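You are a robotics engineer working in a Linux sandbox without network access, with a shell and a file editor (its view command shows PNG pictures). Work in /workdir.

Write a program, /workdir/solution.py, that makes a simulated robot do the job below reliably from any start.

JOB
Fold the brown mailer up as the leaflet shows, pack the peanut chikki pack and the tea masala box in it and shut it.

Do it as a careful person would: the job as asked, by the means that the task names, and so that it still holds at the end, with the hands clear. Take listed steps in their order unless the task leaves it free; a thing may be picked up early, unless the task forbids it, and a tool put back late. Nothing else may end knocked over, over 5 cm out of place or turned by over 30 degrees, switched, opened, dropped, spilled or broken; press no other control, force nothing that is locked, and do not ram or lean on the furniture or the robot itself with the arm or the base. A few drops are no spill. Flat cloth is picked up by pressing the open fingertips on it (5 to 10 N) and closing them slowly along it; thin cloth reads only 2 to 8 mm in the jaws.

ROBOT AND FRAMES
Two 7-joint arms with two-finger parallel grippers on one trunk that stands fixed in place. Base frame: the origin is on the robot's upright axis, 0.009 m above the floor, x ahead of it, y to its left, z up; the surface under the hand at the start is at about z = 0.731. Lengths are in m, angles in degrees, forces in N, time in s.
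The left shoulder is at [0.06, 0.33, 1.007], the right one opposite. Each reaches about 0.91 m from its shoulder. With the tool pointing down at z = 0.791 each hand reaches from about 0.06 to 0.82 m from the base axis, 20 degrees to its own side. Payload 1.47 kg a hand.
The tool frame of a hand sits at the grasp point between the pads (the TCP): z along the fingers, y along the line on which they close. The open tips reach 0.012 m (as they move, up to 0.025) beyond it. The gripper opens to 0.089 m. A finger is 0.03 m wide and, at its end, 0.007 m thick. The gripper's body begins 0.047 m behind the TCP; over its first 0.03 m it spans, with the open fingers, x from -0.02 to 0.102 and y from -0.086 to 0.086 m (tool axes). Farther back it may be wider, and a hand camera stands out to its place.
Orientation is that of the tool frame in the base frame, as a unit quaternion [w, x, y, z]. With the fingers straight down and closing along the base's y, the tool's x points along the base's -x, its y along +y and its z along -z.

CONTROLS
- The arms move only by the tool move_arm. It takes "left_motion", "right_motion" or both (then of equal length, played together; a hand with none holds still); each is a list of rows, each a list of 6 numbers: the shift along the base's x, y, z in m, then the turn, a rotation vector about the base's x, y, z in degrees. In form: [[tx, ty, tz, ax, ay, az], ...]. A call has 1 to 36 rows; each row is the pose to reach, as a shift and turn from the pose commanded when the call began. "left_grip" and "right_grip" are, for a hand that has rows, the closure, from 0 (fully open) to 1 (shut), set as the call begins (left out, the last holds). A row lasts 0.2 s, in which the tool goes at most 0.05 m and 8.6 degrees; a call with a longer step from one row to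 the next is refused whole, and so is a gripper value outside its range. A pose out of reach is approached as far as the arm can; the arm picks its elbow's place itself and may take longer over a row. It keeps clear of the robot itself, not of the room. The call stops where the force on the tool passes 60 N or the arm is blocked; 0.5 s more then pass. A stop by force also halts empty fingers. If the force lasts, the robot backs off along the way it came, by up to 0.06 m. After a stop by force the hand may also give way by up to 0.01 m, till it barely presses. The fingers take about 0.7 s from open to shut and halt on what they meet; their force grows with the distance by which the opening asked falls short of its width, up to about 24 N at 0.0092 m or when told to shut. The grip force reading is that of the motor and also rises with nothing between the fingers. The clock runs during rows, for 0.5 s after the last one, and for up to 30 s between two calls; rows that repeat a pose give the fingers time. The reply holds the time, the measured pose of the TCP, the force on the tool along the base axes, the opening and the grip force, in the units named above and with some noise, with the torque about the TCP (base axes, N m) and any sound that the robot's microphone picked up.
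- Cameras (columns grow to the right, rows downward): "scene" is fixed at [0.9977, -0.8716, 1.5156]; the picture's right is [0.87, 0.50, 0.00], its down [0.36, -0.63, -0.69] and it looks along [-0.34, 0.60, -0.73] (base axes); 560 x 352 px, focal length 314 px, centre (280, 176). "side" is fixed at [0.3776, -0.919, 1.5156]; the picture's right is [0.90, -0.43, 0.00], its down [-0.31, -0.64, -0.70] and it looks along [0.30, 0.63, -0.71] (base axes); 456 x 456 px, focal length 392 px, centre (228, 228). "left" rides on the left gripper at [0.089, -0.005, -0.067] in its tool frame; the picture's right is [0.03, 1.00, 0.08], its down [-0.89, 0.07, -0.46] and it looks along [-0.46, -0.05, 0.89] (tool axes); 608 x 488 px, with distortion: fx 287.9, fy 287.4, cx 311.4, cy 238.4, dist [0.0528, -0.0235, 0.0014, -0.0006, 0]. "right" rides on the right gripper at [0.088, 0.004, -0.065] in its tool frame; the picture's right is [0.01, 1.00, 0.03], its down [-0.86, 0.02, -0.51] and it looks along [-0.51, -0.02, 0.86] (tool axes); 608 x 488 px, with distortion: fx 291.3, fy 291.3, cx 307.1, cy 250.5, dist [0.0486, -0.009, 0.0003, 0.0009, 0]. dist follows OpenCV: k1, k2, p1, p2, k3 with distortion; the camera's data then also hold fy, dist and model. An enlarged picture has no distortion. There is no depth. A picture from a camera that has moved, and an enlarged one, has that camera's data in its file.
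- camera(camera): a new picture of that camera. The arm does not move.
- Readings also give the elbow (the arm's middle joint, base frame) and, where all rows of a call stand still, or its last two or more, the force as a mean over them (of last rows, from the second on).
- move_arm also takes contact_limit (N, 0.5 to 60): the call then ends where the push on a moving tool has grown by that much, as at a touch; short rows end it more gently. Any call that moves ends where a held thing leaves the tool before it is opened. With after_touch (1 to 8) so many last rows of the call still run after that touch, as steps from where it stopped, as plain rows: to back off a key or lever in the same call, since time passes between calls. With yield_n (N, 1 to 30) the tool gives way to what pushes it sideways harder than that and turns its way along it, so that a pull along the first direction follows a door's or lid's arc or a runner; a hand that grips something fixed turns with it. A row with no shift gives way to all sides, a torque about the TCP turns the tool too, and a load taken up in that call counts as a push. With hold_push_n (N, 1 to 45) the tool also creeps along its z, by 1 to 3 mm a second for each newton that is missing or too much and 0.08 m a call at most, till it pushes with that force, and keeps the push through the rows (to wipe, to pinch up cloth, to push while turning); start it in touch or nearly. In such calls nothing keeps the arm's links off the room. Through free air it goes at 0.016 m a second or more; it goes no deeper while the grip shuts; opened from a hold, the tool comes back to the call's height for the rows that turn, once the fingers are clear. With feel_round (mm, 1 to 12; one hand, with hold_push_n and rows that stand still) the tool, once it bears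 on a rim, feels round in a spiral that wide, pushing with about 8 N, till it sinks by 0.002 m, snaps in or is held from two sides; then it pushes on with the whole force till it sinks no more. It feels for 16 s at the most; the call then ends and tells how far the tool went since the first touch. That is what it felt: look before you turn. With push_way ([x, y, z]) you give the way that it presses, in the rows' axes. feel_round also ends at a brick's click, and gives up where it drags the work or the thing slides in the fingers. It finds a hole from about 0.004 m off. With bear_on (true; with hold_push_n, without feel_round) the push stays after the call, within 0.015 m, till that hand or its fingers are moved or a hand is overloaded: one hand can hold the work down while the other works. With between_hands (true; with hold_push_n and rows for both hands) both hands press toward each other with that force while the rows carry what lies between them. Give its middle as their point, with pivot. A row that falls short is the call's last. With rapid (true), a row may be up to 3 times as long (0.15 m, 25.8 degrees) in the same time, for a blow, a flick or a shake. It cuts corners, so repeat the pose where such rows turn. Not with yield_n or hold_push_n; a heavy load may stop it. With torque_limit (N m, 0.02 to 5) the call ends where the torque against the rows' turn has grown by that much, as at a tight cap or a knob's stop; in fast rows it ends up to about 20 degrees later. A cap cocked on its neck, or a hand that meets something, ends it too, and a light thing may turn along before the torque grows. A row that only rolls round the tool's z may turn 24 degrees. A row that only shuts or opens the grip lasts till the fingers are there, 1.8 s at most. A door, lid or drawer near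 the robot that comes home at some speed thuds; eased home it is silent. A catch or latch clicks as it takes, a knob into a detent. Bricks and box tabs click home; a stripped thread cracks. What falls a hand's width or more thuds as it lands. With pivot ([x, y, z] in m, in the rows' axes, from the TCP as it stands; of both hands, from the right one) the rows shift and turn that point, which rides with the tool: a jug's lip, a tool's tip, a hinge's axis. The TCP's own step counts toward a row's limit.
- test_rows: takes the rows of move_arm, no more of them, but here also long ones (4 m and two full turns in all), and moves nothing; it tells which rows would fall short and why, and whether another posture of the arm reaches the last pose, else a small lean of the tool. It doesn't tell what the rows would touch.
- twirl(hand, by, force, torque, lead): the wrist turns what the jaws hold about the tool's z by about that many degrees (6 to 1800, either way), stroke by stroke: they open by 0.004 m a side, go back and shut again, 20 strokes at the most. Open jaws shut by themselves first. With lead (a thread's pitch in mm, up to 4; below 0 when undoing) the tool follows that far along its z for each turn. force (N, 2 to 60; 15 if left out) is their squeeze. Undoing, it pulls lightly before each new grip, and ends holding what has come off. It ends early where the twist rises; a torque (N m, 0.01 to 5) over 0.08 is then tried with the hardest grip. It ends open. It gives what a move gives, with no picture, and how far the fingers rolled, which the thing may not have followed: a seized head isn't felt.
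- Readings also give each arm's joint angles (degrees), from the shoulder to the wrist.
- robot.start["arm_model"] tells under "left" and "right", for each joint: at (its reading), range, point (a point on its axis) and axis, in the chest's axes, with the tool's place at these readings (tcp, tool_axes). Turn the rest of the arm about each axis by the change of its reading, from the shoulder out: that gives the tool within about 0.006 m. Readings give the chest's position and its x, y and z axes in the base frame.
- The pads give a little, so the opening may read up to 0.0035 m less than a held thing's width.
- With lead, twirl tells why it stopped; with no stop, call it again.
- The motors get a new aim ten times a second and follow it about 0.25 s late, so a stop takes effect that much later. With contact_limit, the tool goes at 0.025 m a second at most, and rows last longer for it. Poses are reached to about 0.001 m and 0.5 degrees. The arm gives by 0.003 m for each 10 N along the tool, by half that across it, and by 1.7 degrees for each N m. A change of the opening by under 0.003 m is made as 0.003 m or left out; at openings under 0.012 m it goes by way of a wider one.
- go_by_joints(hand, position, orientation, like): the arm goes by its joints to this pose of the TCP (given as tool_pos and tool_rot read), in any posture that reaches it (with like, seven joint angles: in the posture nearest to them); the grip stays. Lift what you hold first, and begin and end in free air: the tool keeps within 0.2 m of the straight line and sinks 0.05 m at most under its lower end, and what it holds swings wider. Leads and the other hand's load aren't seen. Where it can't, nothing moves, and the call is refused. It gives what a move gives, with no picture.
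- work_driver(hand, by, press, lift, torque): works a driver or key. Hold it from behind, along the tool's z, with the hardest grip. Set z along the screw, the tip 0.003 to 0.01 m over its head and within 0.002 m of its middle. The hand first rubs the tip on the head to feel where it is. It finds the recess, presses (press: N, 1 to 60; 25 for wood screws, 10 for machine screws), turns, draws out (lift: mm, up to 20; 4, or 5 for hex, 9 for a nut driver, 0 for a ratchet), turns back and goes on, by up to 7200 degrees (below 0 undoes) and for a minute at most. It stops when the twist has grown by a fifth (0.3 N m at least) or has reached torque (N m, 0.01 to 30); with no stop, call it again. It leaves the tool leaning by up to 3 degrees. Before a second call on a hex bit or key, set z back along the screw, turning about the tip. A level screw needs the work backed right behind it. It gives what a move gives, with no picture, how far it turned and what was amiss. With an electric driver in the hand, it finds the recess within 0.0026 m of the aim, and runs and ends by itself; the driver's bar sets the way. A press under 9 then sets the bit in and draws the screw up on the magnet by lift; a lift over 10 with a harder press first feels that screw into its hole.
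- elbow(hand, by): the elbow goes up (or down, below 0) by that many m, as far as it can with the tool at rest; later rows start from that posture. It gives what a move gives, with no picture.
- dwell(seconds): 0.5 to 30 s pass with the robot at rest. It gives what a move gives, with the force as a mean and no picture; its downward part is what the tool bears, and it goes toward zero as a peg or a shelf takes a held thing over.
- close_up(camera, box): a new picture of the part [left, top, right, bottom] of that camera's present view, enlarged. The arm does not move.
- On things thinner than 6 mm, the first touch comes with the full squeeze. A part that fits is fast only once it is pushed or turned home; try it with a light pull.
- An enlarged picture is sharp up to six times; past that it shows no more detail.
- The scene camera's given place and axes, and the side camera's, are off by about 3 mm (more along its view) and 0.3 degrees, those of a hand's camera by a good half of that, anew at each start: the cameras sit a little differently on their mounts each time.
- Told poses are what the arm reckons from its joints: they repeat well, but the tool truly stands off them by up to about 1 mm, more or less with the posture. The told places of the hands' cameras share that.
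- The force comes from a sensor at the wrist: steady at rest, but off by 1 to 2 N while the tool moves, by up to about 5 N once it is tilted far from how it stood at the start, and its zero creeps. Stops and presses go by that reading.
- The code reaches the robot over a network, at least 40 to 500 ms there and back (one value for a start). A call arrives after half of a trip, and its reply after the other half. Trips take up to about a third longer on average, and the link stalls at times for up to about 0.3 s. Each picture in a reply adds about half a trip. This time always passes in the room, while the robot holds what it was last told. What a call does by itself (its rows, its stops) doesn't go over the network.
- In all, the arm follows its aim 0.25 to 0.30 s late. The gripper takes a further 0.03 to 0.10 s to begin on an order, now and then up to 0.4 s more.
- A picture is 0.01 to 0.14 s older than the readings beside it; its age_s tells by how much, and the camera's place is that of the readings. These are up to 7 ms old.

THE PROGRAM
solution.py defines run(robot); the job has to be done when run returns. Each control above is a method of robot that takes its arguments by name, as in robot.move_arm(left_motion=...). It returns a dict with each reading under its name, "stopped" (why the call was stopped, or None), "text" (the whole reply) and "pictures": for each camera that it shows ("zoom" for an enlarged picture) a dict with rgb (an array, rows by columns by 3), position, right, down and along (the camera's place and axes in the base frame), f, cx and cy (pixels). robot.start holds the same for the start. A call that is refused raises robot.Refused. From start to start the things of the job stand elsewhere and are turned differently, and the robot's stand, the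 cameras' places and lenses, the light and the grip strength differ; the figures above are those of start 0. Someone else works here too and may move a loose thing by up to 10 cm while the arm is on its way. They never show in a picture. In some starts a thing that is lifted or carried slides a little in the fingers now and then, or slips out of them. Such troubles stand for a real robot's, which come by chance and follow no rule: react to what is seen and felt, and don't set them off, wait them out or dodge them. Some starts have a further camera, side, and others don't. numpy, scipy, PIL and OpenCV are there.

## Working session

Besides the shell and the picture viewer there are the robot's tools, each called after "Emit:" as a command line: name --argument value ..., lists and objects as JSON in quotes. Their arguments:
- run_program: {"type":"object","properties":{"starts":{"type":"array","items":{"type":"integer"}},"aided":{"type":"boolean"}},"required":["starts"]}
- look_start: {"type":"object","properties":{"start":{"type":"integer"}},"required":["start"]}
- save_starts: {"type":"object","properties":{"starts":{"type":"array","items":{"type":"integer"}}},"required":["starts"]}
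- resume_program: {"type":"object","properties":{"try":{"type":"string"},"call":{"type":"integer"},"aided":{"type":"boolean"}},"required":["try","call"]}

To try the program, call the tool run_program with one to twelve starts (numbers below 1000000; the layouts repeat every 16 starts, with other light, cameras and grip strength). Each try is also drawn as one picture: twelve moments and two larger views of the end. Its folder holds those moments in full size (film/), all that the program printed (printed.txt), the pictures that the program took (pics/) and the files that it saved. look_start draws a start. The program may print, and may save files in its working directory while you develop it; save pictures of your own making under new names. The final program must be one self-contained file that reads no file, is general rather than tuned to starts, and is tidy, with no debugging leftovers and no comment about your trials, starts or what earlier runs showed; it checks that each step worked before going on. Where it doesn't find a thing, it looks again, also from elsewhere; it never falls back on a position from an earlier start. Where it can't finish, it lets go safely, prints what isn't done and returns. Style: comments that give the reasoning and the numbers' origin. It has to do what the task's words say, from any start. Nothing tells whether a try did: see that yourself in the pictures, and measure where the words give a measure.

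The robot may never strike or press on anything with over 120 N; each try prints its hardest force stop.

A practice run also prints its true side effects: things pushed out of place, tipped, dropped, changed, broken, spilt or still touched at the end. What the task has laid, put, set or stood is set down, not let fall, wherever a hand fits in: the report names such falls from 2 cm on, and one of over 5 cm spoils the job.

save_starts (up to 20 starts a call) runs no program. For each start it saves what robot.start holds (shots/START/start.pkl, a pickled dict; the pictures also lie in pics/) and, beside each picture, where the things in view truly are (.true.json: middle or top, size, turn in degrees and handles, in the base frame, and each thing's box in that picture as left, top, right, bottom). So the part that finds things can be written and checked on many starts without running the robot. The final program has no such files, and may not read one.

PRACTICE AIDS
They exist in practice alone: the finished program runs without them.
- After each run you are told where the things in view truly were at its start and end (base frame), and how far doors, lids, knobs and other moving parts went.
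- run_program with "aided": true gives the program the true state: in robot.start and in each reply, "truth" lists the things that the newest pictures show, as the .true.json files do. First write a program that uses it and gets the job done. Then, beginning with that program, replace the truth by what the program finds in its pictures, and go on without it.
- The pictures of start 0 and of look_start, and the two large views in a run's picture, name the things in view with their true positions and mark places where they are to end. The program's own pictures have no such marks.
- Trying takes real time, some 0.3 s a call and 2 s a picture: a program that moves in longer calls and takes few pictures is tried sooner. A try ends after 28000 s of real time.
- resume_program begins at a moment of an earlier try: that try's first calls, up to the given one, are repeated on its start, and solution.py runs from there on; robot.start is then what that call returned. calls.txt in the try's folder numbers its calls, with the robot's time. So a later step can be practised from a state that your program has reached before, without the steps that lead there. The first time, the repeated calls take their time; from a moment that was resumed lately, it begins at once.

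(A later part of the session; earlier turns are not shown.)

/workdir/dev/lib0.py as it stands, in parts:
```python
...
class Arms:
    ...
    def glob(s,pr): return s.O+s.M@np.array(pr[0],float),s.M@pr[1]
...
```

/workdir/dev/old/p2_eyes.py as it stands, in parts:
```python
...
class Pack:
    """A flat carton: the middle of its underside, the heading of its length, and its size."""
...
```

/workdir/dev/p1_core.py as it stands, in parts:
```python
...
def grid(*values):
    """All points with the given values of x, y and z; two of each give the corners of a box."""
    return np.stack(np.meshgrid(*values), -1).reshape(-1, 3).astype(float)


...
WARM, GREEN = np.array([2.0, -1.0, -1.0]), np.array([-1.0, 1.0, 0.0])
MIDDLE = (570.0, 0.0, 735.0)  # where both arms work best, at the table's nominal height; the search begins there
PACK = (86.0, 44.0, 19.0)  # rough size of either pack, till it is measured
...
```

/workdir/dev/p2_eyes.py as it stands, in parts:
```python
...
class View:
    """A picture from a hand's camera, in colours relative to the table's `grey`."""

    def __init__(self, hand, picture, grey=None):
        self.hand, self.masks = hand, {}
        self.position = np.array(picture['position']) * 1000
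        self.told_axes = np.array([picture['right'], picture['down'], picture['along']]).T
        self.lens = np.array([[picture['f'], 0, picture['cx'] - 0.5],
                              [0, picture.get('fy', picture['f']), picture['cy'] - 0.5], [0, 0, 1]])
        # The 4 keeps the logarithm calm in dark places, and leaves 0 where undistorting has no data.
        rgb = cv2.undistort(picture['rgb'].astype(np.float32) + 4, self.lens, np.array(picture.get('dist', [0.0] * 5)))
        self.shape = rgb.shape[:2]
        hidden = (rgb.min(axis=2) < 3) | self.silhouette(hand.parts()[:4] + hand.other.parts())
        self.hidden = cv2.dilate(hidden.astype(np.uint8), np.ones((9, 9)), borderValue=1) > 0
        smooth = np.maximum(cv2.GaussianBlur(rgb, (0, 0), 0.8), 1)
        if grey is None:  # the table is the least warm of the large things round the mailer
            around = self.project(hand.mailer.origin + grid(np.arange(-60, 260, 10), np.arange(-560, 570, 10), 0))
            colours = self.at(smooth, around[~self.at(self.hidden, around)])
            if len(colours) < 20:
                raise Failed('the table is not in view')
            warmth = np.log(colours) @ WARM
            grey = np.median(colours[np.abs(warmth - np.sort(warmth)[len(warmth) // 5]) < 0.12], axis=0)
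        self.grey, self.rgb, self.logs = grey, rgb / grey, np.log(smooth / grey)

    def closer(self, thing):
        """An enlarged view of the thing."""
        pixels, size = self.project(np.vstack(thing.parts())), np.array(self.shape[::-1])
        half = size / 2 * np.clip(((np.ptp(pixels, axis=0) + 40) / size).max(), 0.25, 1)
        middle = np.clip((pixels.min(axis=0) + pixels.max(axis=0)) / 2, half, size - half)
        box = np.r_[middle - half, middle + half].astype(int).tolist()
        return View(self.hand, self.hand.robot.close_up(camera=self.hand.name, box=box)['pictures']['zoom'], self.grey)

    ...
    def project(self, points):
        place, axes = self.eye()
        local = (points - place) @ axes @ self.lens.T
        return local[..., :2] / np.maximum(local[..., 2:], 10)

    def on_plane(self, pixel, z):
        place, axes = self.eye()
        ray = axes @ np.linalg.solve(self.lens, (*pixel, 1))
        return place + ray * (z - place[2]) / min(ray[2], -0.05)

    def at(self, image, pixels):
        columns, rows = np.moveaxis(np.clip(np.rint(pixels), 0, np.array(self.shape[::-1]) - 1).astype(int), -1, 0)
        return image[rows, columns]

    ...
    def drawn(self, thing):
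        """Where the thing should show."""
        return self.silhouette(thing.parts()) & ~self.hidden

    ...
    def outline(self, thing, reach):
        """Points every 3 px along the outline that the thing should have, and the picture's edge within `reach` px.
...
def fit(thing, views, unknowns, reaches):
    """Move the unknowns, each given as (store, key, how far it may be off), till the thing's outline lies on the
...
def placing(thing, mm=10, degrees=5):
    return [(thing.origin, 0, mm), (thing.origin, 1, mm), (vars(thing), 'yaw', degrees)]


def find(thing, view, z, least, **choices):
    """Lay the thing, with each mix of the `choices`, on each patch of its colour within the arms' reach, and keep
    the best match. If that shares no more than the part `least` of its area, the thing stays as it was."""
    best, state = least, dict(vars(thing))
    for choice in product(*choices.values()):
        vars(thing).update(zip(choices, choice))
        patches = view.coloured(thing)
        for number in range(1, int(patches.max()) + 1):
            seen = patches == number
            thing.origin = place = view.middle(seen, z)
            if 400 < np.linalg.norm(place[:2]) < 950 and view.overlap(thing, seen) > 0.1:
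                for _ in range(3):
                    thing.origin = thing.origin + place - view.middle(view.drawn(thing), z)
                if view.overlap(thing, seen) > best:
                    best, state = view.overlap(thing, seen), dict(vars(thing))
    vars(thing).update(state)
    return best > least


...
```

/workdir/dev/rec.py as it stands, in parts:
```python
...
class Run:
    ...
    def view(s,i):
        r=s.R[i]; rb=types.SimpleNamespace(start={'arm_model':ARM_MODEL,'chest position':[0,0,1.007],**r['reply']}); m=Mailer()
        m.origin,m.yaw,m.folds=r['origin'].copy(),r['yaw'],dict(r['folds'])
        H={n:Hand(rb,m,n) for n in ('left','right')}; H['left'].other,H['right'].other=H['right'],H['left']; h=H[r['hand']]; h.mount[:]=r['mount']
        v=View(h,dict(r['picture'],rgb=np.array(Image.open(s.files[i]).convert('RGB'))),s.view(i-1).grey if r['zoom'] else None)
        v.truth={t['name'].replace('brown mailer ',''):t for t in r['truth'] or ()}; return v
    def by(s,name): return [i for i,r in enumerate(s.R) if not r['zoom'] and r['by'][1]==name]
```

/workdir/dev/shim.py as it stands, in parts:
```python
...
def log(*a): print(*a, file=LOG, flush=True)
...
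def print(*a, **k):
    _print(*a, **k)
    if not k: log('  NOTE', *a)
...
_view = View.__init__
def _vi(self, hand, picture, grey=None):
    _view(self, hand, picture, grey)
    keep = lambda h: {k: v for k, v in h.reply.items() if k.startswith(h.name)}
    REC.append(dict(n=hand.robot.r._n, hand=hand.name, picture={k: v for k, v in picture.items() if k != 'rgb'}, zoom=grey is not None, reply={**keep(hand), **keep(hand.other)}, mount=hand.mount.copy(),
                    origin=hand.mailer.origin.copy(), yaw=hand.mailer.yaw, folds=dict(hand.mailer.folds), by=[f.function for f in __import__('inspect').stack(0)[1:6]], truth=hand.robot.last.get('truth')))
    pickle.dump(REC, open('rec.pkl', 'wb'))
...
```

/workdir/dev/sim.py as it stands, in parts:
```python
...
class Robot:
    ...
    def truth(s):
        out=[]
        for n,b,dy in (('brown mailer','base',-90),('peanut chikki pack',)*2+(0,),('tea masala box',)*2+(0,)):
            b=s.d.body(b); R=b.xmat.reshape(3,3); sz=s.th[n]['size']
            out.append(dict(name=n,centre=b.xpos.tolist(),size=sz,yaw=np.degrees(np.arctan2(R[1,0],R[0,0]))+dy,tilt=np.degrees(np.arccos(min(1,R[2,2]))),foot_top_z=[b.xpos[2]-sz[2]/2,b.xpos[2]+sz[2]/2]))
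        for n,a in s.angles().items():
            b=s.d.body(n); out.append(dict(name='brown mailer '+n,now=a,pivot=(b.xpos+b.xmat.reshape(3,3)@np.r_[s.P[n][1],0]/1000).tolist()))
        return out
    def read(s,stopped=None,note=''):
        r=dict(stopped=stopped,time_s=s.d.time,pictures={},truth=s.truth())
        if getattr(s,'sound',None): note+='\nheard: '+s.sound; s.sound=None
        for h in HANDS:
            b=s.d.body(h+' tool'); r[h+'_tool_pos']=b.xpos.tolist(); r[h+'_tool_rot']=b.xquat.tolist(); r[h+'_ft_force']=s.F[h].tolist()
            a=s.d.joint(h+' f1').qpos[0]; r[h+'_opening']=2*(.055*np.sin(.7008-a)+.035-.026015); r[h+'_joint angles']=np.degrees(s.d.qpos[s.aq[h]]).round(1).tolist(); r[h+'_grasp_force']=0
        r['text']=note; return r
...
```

```bash
cd /workdir; cp dev/p2_eyes.py /tmp/p2_old.py; python3 - <<'E'
p='/workdir/dev/p2_eyes.py'; s=open(p).read()
s=s.replace('''    """A picture from a hand's camera, in colours relative to the table's `grey`."""

    def __init__(self, hand, picture, grey=None):''','''    """A picture from a hand's camera, or an enlarged part of a `wide` one, in colours relative to the table's grey."""

    def __init__(self, hand, picture, wide=None):''')
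a=s.index("        if grey is None:  # the table"); b=s.index("    def closer(self, thing):")
s=s[:a]+'''        grey = self.grey_from(wide, smooth) if wide else self.table_grey(smooth)
        self.rgb, self.logs = rgb / grey, np.log(smooth / grey)

    def table_grey(self, image):
        """The table is the least warm of the large things round the mailer."""
        around = self.project(self.hand.mailer.origin + grid(np.arange(-60, 260, 10), np.arange(-560, 570, 10), 0))
        around = around[~self.at(self.hidden, around)]
        colours = self.at(image, around) if len(around) else image.reshape(-1, 3)
        warmth = np.log(colours) @ WARM
        return np.median(colours[np.abs(warmth - np.sort(warmth)[len(warmth) // 5]) < 0.12], axis=0)

    def grey_from(self, wide, image):
        """An enlarged picture has its own brightness and cast; the same spots in both pictures tell the difference."""
        pixels = grid(np.arange(20, self.shape[1], 30), np.arange(20, self.shape[0], 30), 0)[:, :2]
        spots = np.array([self.on_plane(pixel, MIDDLE[2]) for pixel in pixels])
        return np.median(self.at(image, pixels) / np.exp(wide.at(wide.logs, wide.project(spots))), axis=0)

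'''+s[b:]
s=s.replace("['pictures']['zoom'], self.grey)","['pictures']['zoom'], self)")
s=s.replace('''on each patch of its colour within the arms' reach, and keep''','''on each patch of its colour in the work area, and keep''')
s=s.replace("if 400 < np.linalg.norm(place[:2]) < 950 and view.overlap","if 430 < place[0] < 950 and abs(place[1]) < 580 and view.overlap")
open(p,'w').write(s)
p='/workdir/dev/shim.py'; s=open(p).read()
s=s.replace("def _vi(self, hand, picture, grey=None):","def _vi(self, hand, picture, grey=None):")
open(p,'w').write(s)
p='/workdir/dev/rec.py'; s=open(p).read()
s=s.replace("s.view(i-1).grey if","s.view(i-1) if"); open(p,'w').write(s)
E
cat > /tmp/t3.py <<'E'
exec(open('/workdir/dev/rec.py').read())
from multiprocessing import Pool
def job(name):
    r=Run(os.path.basename(name)); out=[]
    for i in r.by('see_pack'):
        if i+1>=len(r.R) or not r.R[i+1]['zoom']: continue
        w=r.view(i); z=r.view(i+1); c=z.on_plane(np.array(z.shape[::-1])/2,w.hand.mailer.origin[2])
        ts=[n for n in ('peanut chikki pack','tea masala box') if n in w.truth]
        n=min(ts,key=lambda n:np.linalg.norm(np.array(w.truth[n]['centre'])*1000-c)); t=w.truth[n]
        pack=Pack(n, WARM, (1.0, 1.25, 1.5)) if n[0]=='p' else Pack(n, GREEN, (0.1, 0.17))
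        ok=find(pack,w,w.hand.mailer.origin[2],0.5, yaw=range(0, 180, 15), threshold=pack.thresholds,size=np.array(PACK)[[[0, 1, 2], [0, 2, 1]]])
        if not ok: out.append('%s %d %s NOTFOUND'%(name[-8:],i,n[0])); continue
        un = placing(pack) + [(pack.size, k, slack) for k, slack in enumerate((10, 5, 0.5))]
        fit(pack,[w],un,(8,5,3)); fit(pack,[z],un,(10,5,3)); off=z.outline(pack,3)[4]
        out.append('%s %d %s th %.2f share %.2f err %s %.1f %s'%(name[-8:],i,n[0],pack.threshold,np.mean(np.abs(off)<2),pack.origin[:2]-np.array(t['centre'][:2])*1000,(pack.yaw-t['yaw']+90)%180-90,pack.size-np.array(t['size'])*1000))
    return out
names=sorted(glob.glob('/workdir/runs/04[1]_start*'))+sorted(glob.glob('/workdir/runs/039_start*'))
with Pool(6) as p:
    for o in p.map(job,names): print('\n'.join(o))
E
nproc; time python3 /tmp/t3.py
```

```text
2
start105 16 p th 1.50 share 0.90 err [0.6 0.5] -0.1 [-0.5 -1.2 -0. ]
start105 20 p th 1.25 share 1.00 err [-0.5 -0.2] 0.1 [-0.6 -0.9  0.1]
start105 24 t th 0.10 share 1.00 err [ 0.5 -0.3] 0.2 [-1.  -0.6 -0.6]
start105 26 t th 0.17 share 1.00 err [0.2 0.1] 0.2 [-0.9 -0.7 -0.7]
start105 30 t th 0.10 share 1.00 err [ 0.1 -0.2] -0.2 [-0.8 -0.5 -0.6]
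start105 32 t th 0.10 share 1.00 err [ 0.2 -0.5] -0.2 [-0.9 -0.6 -0.7]
start105 34 t th 0.17 share 1.00 err [ 0.2 -0.5] -0.2 [-0.9 -0.7 -0.7]
start105 48 p th 1.50 share 0.84 err [ 0.5 -0.7] 0.1 [-0.6 -3.3 -0. ]
start105 50 t th 0.10 share 1.00 err [ 0.3 -0.4] -0.2 [-0.9 -0.6 -0.7]
start105 52 t th 0.10 share 1.00 err [ 0.3 -0.5] -0.2 [-0.9 -0.5 -0.7]
start105 54 t th 0.10 share 1.00 err [ 0.3 -0.5] -0.2 [-0.9 -0.5 -0.7]
start106 16 p th 1.00 share 0.98 err [-0.5 -0.2] 0.0 [-2.2 -1.4  1.8]
start106 20 t th 0.10 share 1.00 err [ 0.2 -0.2] -0.2 [-0.7 -0.8  0.2]
start106 66 p th 1.25 share 0.86 err [0.3 0.2] 0.0 [-2.4 -3.2  2. ]
start106 70 p th 1.25 share 0.94 err [ 2.7 -1.5] 0.4 [-4.8 -1.1  2. ]
start106 72 t th 0.10 share 1.00 err [0.1 0.1] -0.2 [-0.7 -0.8  0.1]
start106 76 t th 0.10 share 0.97 err [1.6 2.1] 0.2 [-0.4 -3.9 -0.1]
start107 16 p th 1.00 share 1.00 err [-0.7  0.3] 0.1 [-0.8 -0.8  0.2]
start107 20 p th 1.25 share 0.98 err [ 0.5 -0.4] 0.0 [-0.8 -3.9 -0. ]
start107 23 t th 0.10 share 1.00 err [-0.5  1.4] -0.3 [-0.4 -1.2 -1.9]
start107 27 t th 0.17 share 1.00 err [-0.6  0.7] -0.2 [-0.5 -1.4 -1.9]
start107 73 p th 1.25 share 0.98 err [ 0.8 -0.7] 0.1 [-0.7 -3.8 -0. ]
start107 77 p th 1.50 share 0.95 err [0.  2.1] 0.2 [-0.6 -0.3 -0. ]
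start107 79 t th 0.17 share 1.00 err [-0.8  0.8] -0.2 [-0.5 -1.4 -1.9]
start107 83 t th 0.10 share 0.98 err [ 0.2 -2.5] 0.2 [-0.3 -3.9 -2.1]
start108 17 p th 1.00 share 1.00 err [0.2 0.5] 0.5 [-1.9 -1.   1.8]
start108 21 p th 1.25 share 0.97 err [ 0.4 -0.1] -0.3 [-2.9 -1.9  1.9]
start108 23 t th 0.10 share 1.00 err [-0.5  0. ] -0.2 [-0.4 -0.8 -0.7]
start108 37 p th 1.25 share 0.97 err [ 0.6 -0.1] -0.3 [-3.1 -2.3  2. ]
start108 39 t th 0.10 share 1.00 err [-0.   0.2] -0.3 [-0.3 -0.6 -0.8]
start108 77 p th 1.50 share 0.89 err [ 1.  -0.3] -0.3 [-3.1 -3.6  2. ]
start108 81 p th 1.50 share 0.92 err [0.3 0. ] -0.3 [-1.  -0.9  1.8]
start108 83 t th 0.17 share 0.93 err [-0.5  1. ] -0.2 [-2.  -0.7 -0.9]
start108 87 t th 0.10 share 0.97 err [ 0.9 -2.6] 0.3 [-0.3 -3.6 -1. ]
_start29 16 p th 1.00 share 1.00 err [-0.6  1. ] -0.0 [-1.5  0.1  1.1]
_start29 20 t th 0.17 share 1.00 err [1.3 0.3] 0.4 [ 0.1 -0.8 -1.9]
_start29 66 p th 1.00 share 1.00 err [-0.6  0.9] -0.0 [-1.4  0.1  1.1]
_start29 70 p th 1.00 share 0.97 err [1.4 0.7] 0.2 [-1.1 -0.2  0.8]
_start29 72 p th 1.00 share 0.99 err [1.3 0.7] 0.2 [-0.9 -0.1  0.8]
_start29 74 t th 0.17 share 1.00 err [1.6 0.3] 0.4 [ 0.1 -0.8 -1.9]
_start29 78 t th 0.10 share 0.97 err [0.9 4.2] 0.9 [-0.7 -2.9 -2. ]
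_start96 15 p th 1.00 share 1.00 err [-0.6 -0.4] -0.3 [-1.7 -1.3  0.8]
_start96 19 t th 0.10 share 1.00 err [ 0.1 -0.4] -0.2 [-0.6 -1.1  0.2]
_start96 23 t th 0.10 share 1.00 err [ 0.5 -0.1] -0.3 [-0.6 -1.1  0.2]
_start96 69 p th 1.25 share 0.96 err [-0.4 -0.2] -0.3 [-2.5 -1.3  1. ]
_start96 73 p th 1.50 share 0.69 err [ 4.2 -1.4] 0.3 [-7.2 -3.3  0.9]
_start96 75 t th 0.10 share 1.00 err [ 0.5 -0.4] -0.3 [-0.6 -1.1  0.2]
_start96 79 t th 0.10 share 0.91 err [1.2 2.3] -0.3 [-1.  -4.1 -0.1]
9_start1 17 p th 1.00 share 1.00 err [-0.3  0.2] -0.5 [-1.5 -0.6  1.9]
9_start1 21 p th 1.00 share 1.00 err [-0.   0.6] -0.1 [-1.6 -1.1  1.9]
9_start1 23 t th 0.10 share 1.00 err [-0.4 -0.3] 0.2 [-0.8 -1.1 -0.8]
9_start1 28 t th 0.17 share 1.00 err [-0.1 -0.4] -0.4 [-0.8 -1.2 -0.8]
9_start1 32 t th 0.10 share 1.00 err [-0.  -0.3] -0.4 [-0.8 -1.2 -0.7]
9_start1 46 p th 1.00 share 1.00 err [0.  0.5] -0.1 [-1.5 -1.1  1.9]
9_start1 48 t th 0.17 share 1.00 err [ 0.2 -0.2] -0.4 [-0.8 -1.2 -0.7]
9_start1 54 p th 1.00 share 1.00 err [-0.2  0.4] -0.1 [-1.5 -1.   1.9]
9_start1 56 t th 0.10 share 1.00 err [ 0.2 -0.2] -0.4 [-0.8 -1.2 -0.7]
9_start1 94 p th 1.00 share 1.00 err [-0.1  0.2] -0.1 [-1.5 -1.   1.9]
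9_start1 98 p th 1.00 share 1.00 err [ 0.3 -0.9] 0.3 [-0.5 -0.7  1.7]
9_start1 100 t th 0.17 share 1.00 err [ 0.1 -0.3] -0.4 [-0.8 -1.2 -0.7]
9_start1 104 t th 0.10 share 0.97 err [1.4 2.6] 0.4 [-1.4 -4.1 -1.1]
_start18 16 p th 1.00 share 1.00 err [-0.4  1.1] 0.2 [-1.3 -1.   1. ]
_start18 20 p th 1.00 share 0.94 err [0.  0.2] 0.1 [-1.7 -0.8  1. ]
_start18 23 t th 0.10 share 1.00 err [-0.9  0.4] 0.1 [-0.5 -0.  -0.6]
_start18 27 t th 0.10 share 1.00 err [-1.2  1. ] 0.2 [-0.6 -0.  -0.6]
_start18 41 p th 1.00 share 0.94 err [-0. -0.] 0.1 [-2.1 -0.8  1. ]
_start18 43 t th 0.10 share 1.00 err [-1.1  0.9] 0.2 [-0.6 -0.  -0.6]
_start18 81 p th 1.00 share 0.96 err [0.1 0. ] 0.1 [-2.  -0.8  1. ]
_start18 86 p th 1.00 share 1.00 err [-0.3  0.6] 0.4 [-1.6 -0.9  1. ]
_start18 90 p th 1.25 share 1.00 err [0.5 1.6] 0.4 [-0.4 -0.5  0.9]
_start18 92 t th 0.10 share 1.00 err [-1.2  0.8] 0.2 [-0.6 -0.1 -0.6]
_start18 96 t th 0.10 share 1.00 err [-0.3  0.6] -0.0 [-0.6  0.  -0.8]
_start18 100 t th 0.10 share 0.97 err [ 1.7 -2.2] -0.3 [-2.7 -1.5 -1.1]
_start20 17 p th 1.00 share 1.00 err [-0.8 -0.4] -0.2 [-1.5 -1.3  1.9]
_start20 19 t th 0.10 share 1.00 err [ 0.1 -1.1] -0.2 [-0.5 -0.7 -1.7]
_start20 23 t th 0.10 share 1.00 err [-0.4 -1.8] -0.2 [-1.2 -0.7 -1.8]
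_start20 69 p th 1.00 share 1.00 err [-0.8 -0.8] -0.2 [-1.6 -1.3  1.9]
_start20 73 p th 1.00 share 0.98 err [ 0.5 -1.2] 0.1 [-0.6 -0.7  1.6]
_start20 75 t th 0.10 share 1.00 err [-0.5 -1.4] -0.3 [-1.3 -0.7 -1.8]
_start20 79 t th 0.10 share 0.96 err [1.9 1.6] 0.3 [-2.6 -3.  -2.1]
_start29 16 p th 1.00 share 1.00 err [-0.6  1.4] -0.1 [-1.5  0.1  1.1]
_start29 20 t th 0.17 share 1.00 err [1.4 0.3] 0.4 [ 0.1 -0.8 -1.9]
_start29 58 p th 1.00 share 1.00 err [-0.2  1.7] -0.0 [-1.4  0.1  1.1]
_start29 60 t th 0.17 share 1.00 err [1.2 0.3] 0.4 [ 0.1 -0.8 -1.9]
_start29 64 p th 1.00 share 1.00 err [-0.2  1.8] -0.0 [-1.4  0.1  1.1]
_start29 66 t th 0.17 share 1.00 err [1.6 0.4] 0.4 [-0.1 -0.8 -1.9]
_start29 70 t th 0.10 share 1.00 err [0.5 1. ] 0.2 [ 0.1 -0.8 -1.6]
_start29 74 p th 1.00 share 1.00 err [-0.4  1.5] -0.1 [-1.5  0.1  1.1]
_start29 76 t th 0.17 share 0.99 err [0.4 1. ] 0.1 [ 0.1 -0.8 -1.7]
_start29 80 t th 0.17 share 1.00 err [0.5 1.5] 0.6 [-0.3 -1.1 -1.1]
_start29 84 p th 1.00 share 1.00 err [-0.5  1.3] -0.1 [-1.5  0.1  1.1]
_start29 86 t th 0.17 share 1.00 err [0.5 1.3] 0.6 [-0.2 -1.1 -1. ]
_start29 90 t th 0.17 share 1.00 err [0.2 1.9] 0.6 [-0.4 -1.2 -0.8]
9_start6 16 p th 1.00 share 1.00 err [0.6 1.9] -0.5 [-0.5 -1.1  0.3]
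9_start6 20 p th 1.00 share 1.00 err [0.6 2.1] 0.1 [-0.5 -1.1  0.2]
9_start6 24 t th 0.17 share 1.00 err [0.3 1. ] -0.2 [-1.7 -0.8  0.1]
9_start6 28 t th 0.17 share 1.00 err [0. 1.] -0.4 [-1.6 -1.1  0. ]
9_start6 74 p th 1.00 share 1.00 err [0.6 2.1] 0.1 [-0.5 -1.1  0.3]
9_start6 79 p th 1.50 share 0.98 err [0.4 3.1] -0.1 [-1.1 -3.4 -0.1]
9_start6 83 p th 1.50 share 0.63 err [ 2.7 -0.9] -0.4 [-4.9 -2.7  0. ]
9_start6 85 t th 0.10 share 1.00 err [-0.1  1.1] -0.3 [-1.5 -0.7  0.2]
9_start6 89 t th 0.10 share 0.95 err [1.3 4.2] 0.3 [-0.8 -3.7 -0.1]
9_start7 16 p th 1.00 share 1.00 err [-0.5 -1.1] -0.3 [-2.3 -0.4  2. ]
9_start7 20 p th 1.00 share 1.00 err [-0.9 -0.7] -0.2 [-2.1 -1.   1.7]
9_start7 22 t th 0.17 share 1.00 err [ 0.4 -0.9] -0.3 [ 0.2 -0.2 -1.9]
9_start7 26 t th 0.17 share 0.99 err [ 0.1 -1.6] 0.6 [ 0.2 -0.9 -2. ]
9_start7 72 p th 1.00 share 1.00 err [-0.9 -0.7] -0.2 [-2.1 -1.1  1.7]
9_start7 76 p th 1.25 share 0.79 err [ 2.2 -2.6] -0.2 [-5.2 -3.5  2. ]
9_start7 78 t th 0.17 share 0.99 err [-0.1 -1.7] 0.6 [ 0.2 -0.9 -2. ]
9_start7 82 t th 0.10 share 0.97 err [2.2 1.9] -0.3 [-0.7 -3.6 -2.1]
real	0m20.226s
user	0m37.977s
sys	0m0.583s
```

```bash
cd /workdir; cat > /tmp/t4.py <<'E'
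exec(open('/workdir/dev/rec.py').read())
rows=[]
for name,i in (('041_start96',73),('039_start6',83),('039_start7',76),('041_start106',70)):
    r=Run(name); w=r.view(i); z=r.view(i+1)
    def heat(v): return cv2.applyColorMap(np.clip((v.logs@WARM)/3*255,0,255).astype(np.uint8),cv2.COLORMAP_JET)[...,::-1]
    ims=[np.array(Image.open(r.files[k]).convert('RGB')) for k in (i,i+1)]+[heat(z)]
    rows.append(np.hstack([cv2.resize(x,(456,366)) for x in ims]))
Image.fromarray(np.vstack(rows)).save('/workdir/dev/a.png')
E
python3 /tmp/t4.py
```

```text
(no output)
```

View /workdir/dev/a.png

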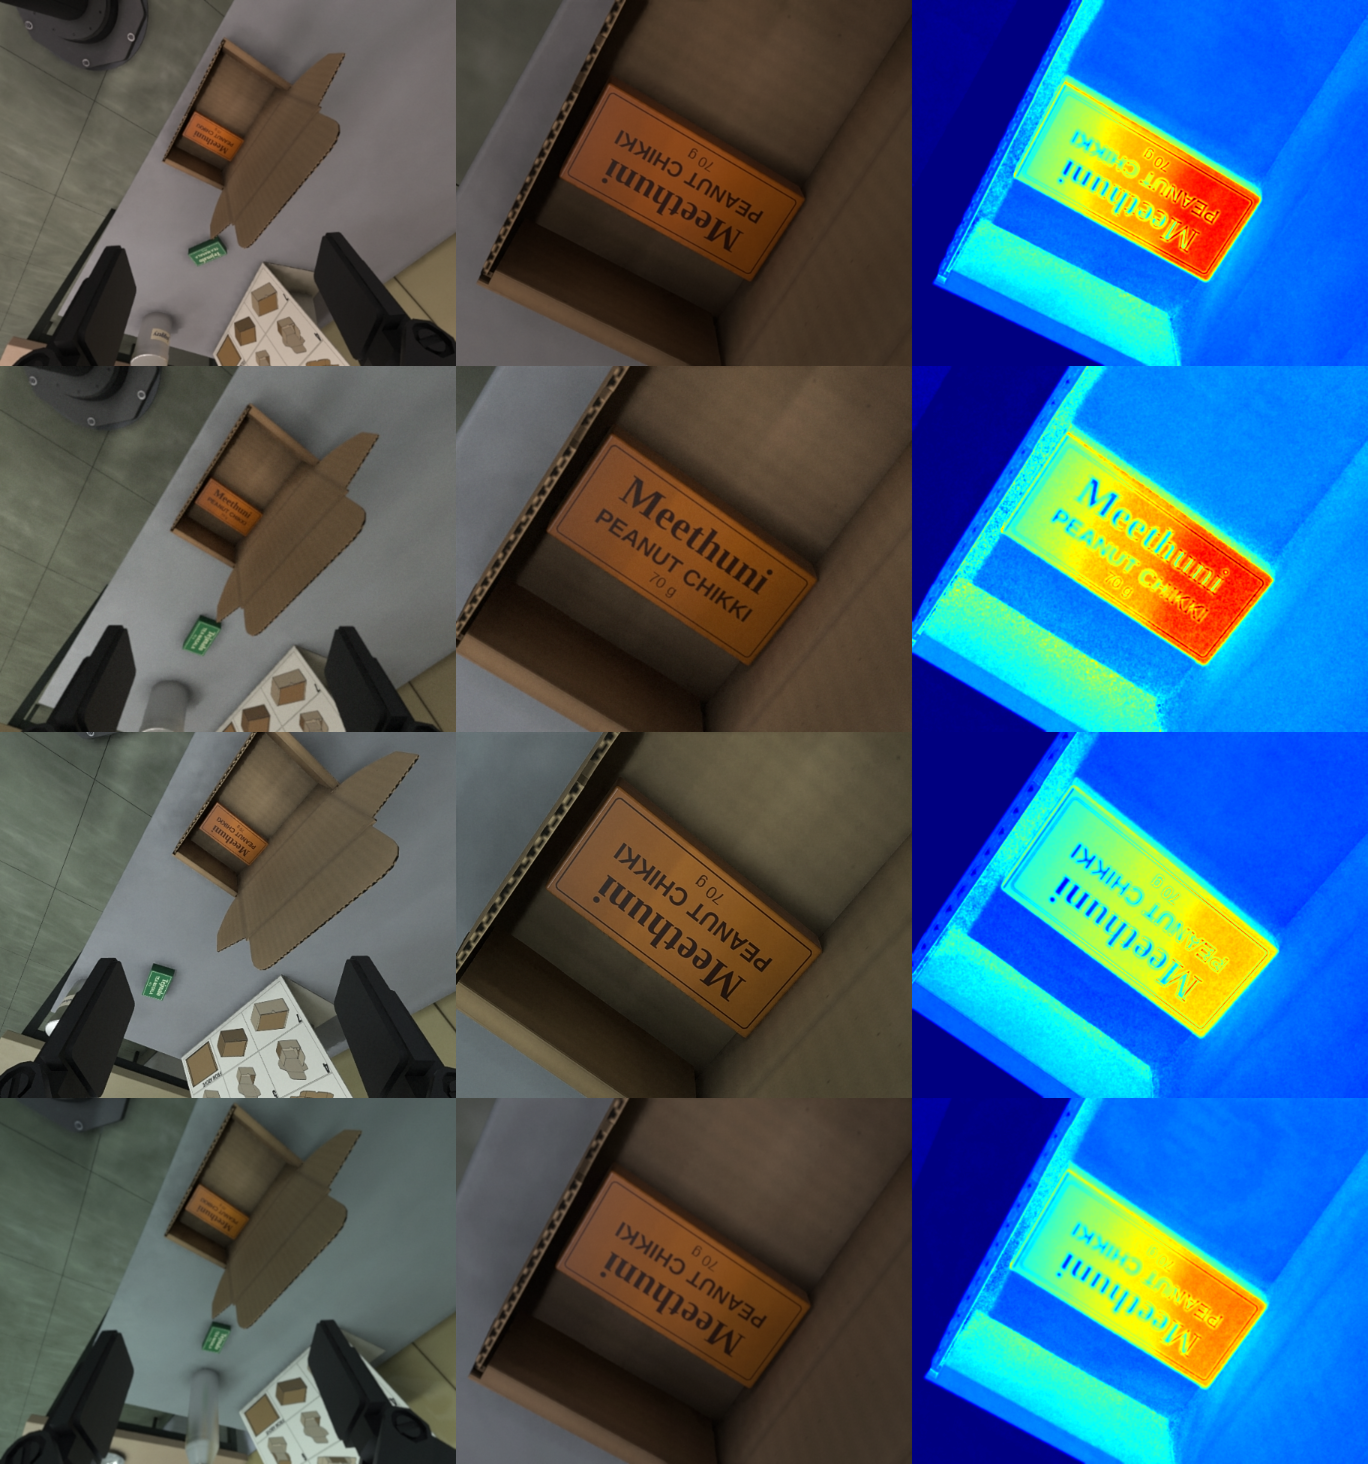

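```bash
cd /workdir; cat > /tmp/t5.py <<'E'
exec(open('/workdir/dev/rec.py').read())
from multiprocessing import Pool
VAR=[((2,-1,-1),(1,1.25,1.5)),((2.3,-1,-1),(.7,.95,1.2,1.45)),((2.5,-1,-1),(.7,.95,1.2,1.45)),((2.5,-1,-1),(.6,.8,1,1.2,1.4)),((2.7,-1,-1),(.6,.8,1,1.2,1.4)),((2.4,-1,-1),(.6,.9,1.1,1.3,1.5))]
def job(name):
    try: r=Run(os.path.basename(name))
    except Exception as e: return []
    out=[]
    for i in r.by('see_pack'):
        if i+1>=len(r.R) or not r.R[i+1]['zoom']: continue
        w=r.view(i); z=r.view(i+1); c=z.on_plane(np.array(z.shape[::-1])/2,w.hand.mailer.origin[2])
        ts=[n for n in ('peanut chikki pack','tea masala box') if n in w.truth]
        n=min(ts,key=lambda n:np.linalg.norm(np.array(w.truth[n]['centre'])*1000-c)); t=w.truth[n]
        if n[0]!='p': continue
        inside=np.linalg.norm(c-w.hand.mailer.origin)<100; row=[]
        for tint,th in VAR:
            pack=Pack(n,np.array(tint,float),th)
            ok=find(pack,w,w.hand.mailer.origin[2],0.5, yaw=range(0, 180, 15), threshold=pack.thresholds,size=np.array(PACK)[[[0, 1, 2], [0, 2, 1]]])
            if not ok: row.append((0,0,99,99)); continue
            un = placing(pack) + [(pack.size, k, slack) for k, slack in enumerate((10, 5, 0.5))]
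            fit(pack,[w],un,(8,5,3)); fit(pack,[z],un,(10,5,3)); off=z.outline(pack,3)[4]
            row.append((pack.threshold,np.mean(np.abs(off)<2),np.linalg.norm(pack.origin[:2]-np.array(t['centre'][:2])*1000),np.abs(pack.size-np.array(t['size'])*1000)[:2].max()))
        out.append((os.path.basename(name),i,inside,row))
    return out
names=sorted(n for n in glob.glob('/workdir/runs/0[34]*_start*') if os.path.exists(n+'/rec.pkl'))
with Pool(2) as p: res=sum(p.map(job,names),[])
for ins in (1,0):
    a=np.array([r[3] for r in res if r[2]==ins]); print('inside',ins,len(a))
    for k,v in enumerate(VAR): print(v,'share',np.round(np.sort(a[:,k,1])[:4],2).tolist(),'pos',np.round(np.sort(a[:,k,2])[-3:],1).tolist(),'size',np.round(np.sort(a[:,k,3])[-3:],1).tolist(),dict(zip(*map(lambda x:x.tolist(),np.unique(a[:,k,0],return_counts=True)))))
E
time python3 /tmp/t5.py
```

```text
inside 1 16
((2, -1, -1), (1, 1.25, 1.5)) share [0.63, 0.69, 0.79, 0.81] pos [3.4, 3.5, 4.4] size [4.9, 5.2, 7.2] {1.0: 8, 1.25: 3, 1.5: 5}
((2.3, -1, -1), (0.7, 0.95, 1.2, 1.45)) share [0.68, 0.84, 0.9, 0.93] pos [3.0, 3.2, 3.3] size [4.6, 4.7, 5.1] {0.7: 1, 0.95: 7, 1.2: 3, 1.45: 5}
((2.5, -1, -1), (0.7, 0.95, 1.2, 1.45)) share [0.84, 0.85, 0.87, 0.87] pos [3.1, 3.2, 3.3] size [4.6, 4.7, 5.1] {0.7: 8, 1.2: 3, 1.45: 5}
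((2.5, -1, -1), (0.6, 0.8, 1, 1.2, 1.4)) share [0.83, 0.9, 0.91, 0.91] pos [3.2, 3.3, 4.7] size [4.7, 5.1, 7.2] {0.8: 8, 1.2: 2, 1.4: 6}
((2.7, -1, -1), (0.6, 0.8, 1, 1.2, 1.4)) share [0.73, 0.84, 0.88, 0.9] pos [2.6, 3.0, 3.9] size [3.9, 4.7, 4.9] {0.6: 5, 0.8: 3, 1.0: 2, 1.2: 2, 1.4: 4}
((2.4, -1, -1), (0.6, 0.9, 1.1, 1.3, 1.5)) share [0.74, 0.82, 0.87, 0.88] pos [3.0, 3.2, 3.8] size [4.6, 4.8, 4.8] {0.9: 8, 1.1: 2, 1.3: 1, 1.5: 5}
inside 0 92
((2, -1, -1), (1, 1.25, 1.5)) share [0.84, 0.86, 0.89, 0.9] pos [2.2, 2.2, 3.1] size [3.6, 3.8, 3.9] {1.0: 81, 1.25: 7, 1.5: 4}
((2.3, -1, -1), (0.7, 0.95, 1.2, 1.45)) share [0.0, 0.88, 0.97, 0.97] pos [184.4, 210.4, 213.5] size [5.5, 11.6, 13.1] {0.7: 76, 0.95: 5, 1.2: 8, 1.45: 3}
((2.5, -1, -1), (0.7, 0.95, 1.2, 1.45)) share [0.0, 0.88, 0.97, 0.97] pos [269.9, 272.3, 273.7] size [11.3, 12.8, 19.9] {0.7: 74, 0.95: 8, 1.2: 5, 1.45: 5}
((2.5, -1, -1), (0.6, 0.8, 1, 1.2, 1.4)) share [0.0, 0.97, 0.97, 0.97] pos [146.7, 182.8, 212.9] size [7.5, 7.7, 11.9] {0.6: 69, 0.8: 8, 1.0: 6, 1.2: 4, 1.4: 5}
((2.7, -1, -1), (0.6, 0.8, 1, 1.2, 1.4)) share [0.0, 0.93, 0.97, 0.97] pos [212.4, 212.8, 261.1] size [9.6, 10.9, 11.2] {0.6: 69, 0.8: 6, 1.0: 6, 1.2: 5, 1.4: 6}
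((2.4, -1, -1), (0.6, 0.9, 1.1, 1.3, 1.5)) share [0.0, 0.85, 0.85, 0.86] pos [147.8, 212.9, 213.3] size [7.5, 8.5, 11.8] {0.6: 74, 0.9: 5, 1.1: 6, 1.3: 3, 1.5: 4}
numpy/_core/fromnumeric.py:3860: RuntimeWarning: Mean of empty slice.
  return _methods._mean(a, axis=axis, dtype=dtype,
numpy/_core/_methods.py:144: RuntimeWarning: invalid value encountered in scalar divide
  ret = ret.dtype.type(ret / rcount)
numpy/_core/fromnumeric.py:3860: RuntimeWarning: Mean of empty slice.
  return _methods._mean(a, axis=axis, dtype=dtype,
numpy/_core/_methods.py:144: RuntimeWarning: invalid value encountered in scalar divide
  ret = ret.dtype.type(ret / rcount)

real	2m45.218s
user	5m21.472s
sys	0m0.662s
```

```bash
cd /workdir; cat > /tmp/t6.py <<'E'
exec(open('/workdir/dev/rec.py').read())
from multiprocessing import Pool
def job(name):
    try: r=Run(os.path.basename(name))
    except Exception as e: return ''
    card=[];pk=[];tea=[]
    for i in r.by('see_pack'):
        w=r.view(i); m=w.hand.mailer
        packs={}
        for n in ('peanut chikki pack','tea masala box'):
            if n in w.truth:
                t=w.truth[n]; p=Pack(n,WARM,(1,)); p.size=np.array(t['size'])*1000; p.origin=np.array(t['centre'])*1000-p.size[2]/2*W; p.yaw=t['yaw']; packs[n[0]]=w.drawn(p)
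        mm=w.drawn(m)
        for q in packs.values(): mm&=~q
        mm=cv2.erode(mm.astype(np.uint8),np.ones((9,9)))>0
        if mm.sum()>300: card.append([np.percentile(w.logs[mm]@np.array([k,-1,-1]),(50,97)) for k in (2,2.2,2.4)])
        if 'p' in packs:
            q=cv2.erode(packs['p'].astype(np.uint8),np.ones((5,5)))>0
            if q.sum()>1200: pk.append([np.percentile(w.logs[q]@np.array([k,-1,-1]),(15,50)) for k in (2,2.2,2.4)])
    return '%s card max %s pack min %s'%(os.path.basename(name),np.round(np.max(card,0),2).tolist(),np.round(np.min(pk,0),2).tolist())
names=sorted(n for n in glob.glob('/workdir/runs/0[34]*_start*') if os.path.exists(n+'/rec.pkl'))
with Pool(2) as p: print('\n'.join(p.map(job,names)))
E
time python3 /tmp/t6.py
```

```text
multiprocessing.pool.RemoteTraceback: 
"""
Traceback (most recent call last):
  File "/tmp/t6.py", line 20, in job
    return '%s card max %s pack min %s'%(os.path.basename(name),np.round(np.max(card,0),2).tolist(),np.round(np.min(pk,0),2).tolist())
                                                                         ~~~~~~^^^^^^^^
ValueError: zero-size array to reduction operation maximum which has no identity
"""

The above exception was the direct cause of the following exception:

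Traceback (most recent call last):
  File "/tmp/t6.py", line 22, in <module>
    with Pool(2) as p: print('\n'.join(p.map(job,names)))
                                       ~~~~~^^^^^^^^^^^
ValueError: zero-size array to reduction operation maximum which has no identity

real	0m6.871s
user	0m12.546s
sys	0m0.518s
```

```bash
cd /workdir; sed -i "s/^    return '%s card max/    if not card or not pk: return ''\n    return '%s card max/" /tmp/t6.py; time python3 /tmp/t6.py
```

```text
036_start14 card max [[0.69, 0.79], [0.78, 0.84], [0.88, 0.91]] pack min [[1.6, 1.72], [1.68, 1.81], [1.76, 1.9]]
036_start15 card max [[0.74, 0.8], [0.78, 0.82], [0.81, 0.87]] pack min [[1.52, 1.61], [1.58, 1.69], [1.63, 1.77]]
036_start18 card max [[0.77, 0.8], [0.79, 0.82], [0.82, 0.87]] pack min [[2.02, 2.23], [2.06, 2.27], [2.08, 2.32]]
036_start5 card max [[0.77, 0.87], [0.8, 0.86], [0.88, 0.92]] pack min [[2.26, 2.47], [2.33, 2.53], [2.37, 2.59]]
037_start18 card max [[0.78, 0.81], [0.79, 0.83], [0.82, 0.86]] pack min [[2.07, 2.21], [2.14, 2.29], [2.2, 2.37]]
037_start20 card max [[0.71, 0.74], [0.73, 0.75], [0.75, 0.77]] pack min [[1.56, 1.65], [1.58, 1.69], [1.61, 1.74]]
037_start5 card max [[0.76, 0.79], [0.79, 0.83], [0.88, 0.92]] pack min [[2.03, 2.23], [2.11, 2.33], [2.2, 2.42]]
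038_start1 card max [[0.78, 0.88], [0.86, 0.96], [0.95, 1.04]] pack min [[1.76, 1.87], [1.84, 1.96], [1.91, 2.05]]
038_start18 card max [[0.79, 0.82], [0.82, 0.85], [0.84, 0.88]] pack min [[2.06, 2.19], [2.12, 2.26], [2.16, 2.33]]
038_start20 card max [[0.71, 0.73], [0.73, 0.75], [0.76, 0.78]] pack min [[1.56, 1.65], [1.59, 1.7], [1.61, 1.74]]
038_start29 card max [[0.76, 0.79], [0.83, 0.86], [0.9, 0.93]] pack min [[1.62, 1.78], [1.66, 1.85], [1.69, 1.93]]
038_start3 card max [[0.8, 1.43], [0.78, 1.17], [0.8, 0.92]] pack min [[1.56, 1.78], [1.58, 1.82], [1.6, 1.87]]
038_start8 card max [[0.8, 1.38], [0.79, 1.15], [0.81, 0.95]] pack min [[1.74, 1.89], [1.75, 1.92], [1.76, 1.96]]
039_start1 card max [[0.78, 1.15], [0.86, 0.95], [0.95, 0.99]] pack min [[1.43, 1.64], [1.47, 1.68], [1.49, 1.72]]
039_start18 card max [[0.79, 1.01], [0.8, 0.89], [0.83, 0.87]] pack min [[1.19, 1.36], [1.27, 1.43], [1.33, 1.51]]
039_start20 card max [[0.71, 1.21], [0.73, 0.98], [0.76, 0.78]] pack min [[1.56, 1.65], [1.58, 1.7], [1.6, 1.74]]
039_start29 card max [[0.76, 0.79], [0.83, 0.86], [0.9, 0.94]] pack min [[1.65, 1.81], [1.68, 1.89], [1.72, 1.96]]
039_start6 card max [[0.81, 1.3], [0.86, 1.09], [0.92, 0.96]] pack min [[1.54, 1.95], [1.54, 1.96], [1.55, 1.97]]
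039_start7 card max [[0.65, 1.0], [0.72, 0.8], [0.78, 0.81]] pack min [[1.26, 1.53], [1.27, 1.54], [1.27, 1.56]]
041_start105 card max [[0.74, 0.76], [0.8, 0.83], [0.87, 0.9]] pack min [[1.72, 1.86], [1.77, 1.94], [1.81, 2.02]]
041_start106 card max [[0.7, 1.17], [0.76, 0.96], [0.82, 0.86]] pack min [[1.3, 1.75], [1.35, 1.77], [1.39, 1.78]]
041_start107 card max [[0.73, 0.95], [0.73, 0.86], [0.78, 0.81]] pack min [[1.16, 1.52], [1.17, 1.55], [1.18, 1.59]]
041_start108 card max [[0.79, 1.17], [0.77, 0.93], [0.8, 0.85]] pack min [[1.37, 1.59], [1.36, 1.65], [1.35, 1.72]]
041_start29 card max [[0.76, 1.15], [0.83, 0.96], [0.9, 0.93]] pack min [[1.45, 1.69], [1.51, 1.75], [1.56, 1.81]]
041_start96 card max [[0.66, 1.15], [0.7, 0.94], [0.75, 0.79]] pack min [[1.4, 1.88], [1.43, 1.91], [1.47, 1.94]]
real	0m6.629s
user	0m12.345s
sys	0m0.368s
```

```bash
cd /workdir; sed -i "s/^VAR=.*/VAR=[((2.4,-1,-1),(1,1.15,1.3)),((2.4,-1,-1),(1.05,1.25)),((2.4,-1,-1),(1.1,))]/" /tmp/t5.py; time python3 /tmp/t5.py 2>&1 | grep -v Warn
```

```text
inside 1 16
((2.4, -1, -1), (1, 1.15, 1.3)) share [0.81, 0.82, 0.94, 0.95] pos [2.1, 2.7, 3.8] size [3.8, 3.8, 4.8] {1.0: 8, 1.15: 2, 1.3: 6}
((2.4, -1, -1), (1.05, 1.25)) share [0.77, 0.77, 0.89, 0.92] pos [2.1, 3.3, 3.8] size [3.8, 4.8, 5.2] {1.05: 9, 1.25: 7}
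((2.4, -1, -1), (1.1,)) share [0.71, 0.74, 0.87, 0.89] pos [2.4, 2.7, 2.7] size [3.6, 3.6, 3.7] {1.1: 16}
inside 0 92
((2.4, -1, -1), (1, 1.15, 1.3)) share [0.79, 0.91, 0.96, 0.96] pos [2.2, 2.2, 2.5] size [3.1, 3.7, 3.9] {1.0: 81, 1.15: 5, 1.3: 6}
((2.4, -1, -1), (1.05, 1.25)) share [0.89, 0.91, 0.93, 0.95] pos [2.2, 2.2, 2.2] size [3.1, 3.2, 4.0] {1.05: 84, 1.25: 8}
((2.4, -1, -1), (1.1,)) share [0.77, 0.83, 0.85, 0.87] pos [2.2, 2.2, 2.2] size [3.3, 3.3, 3.7] {1.1: 92}
real	0m44.889s
user	1m24.748s
sys	0m0.567s
```

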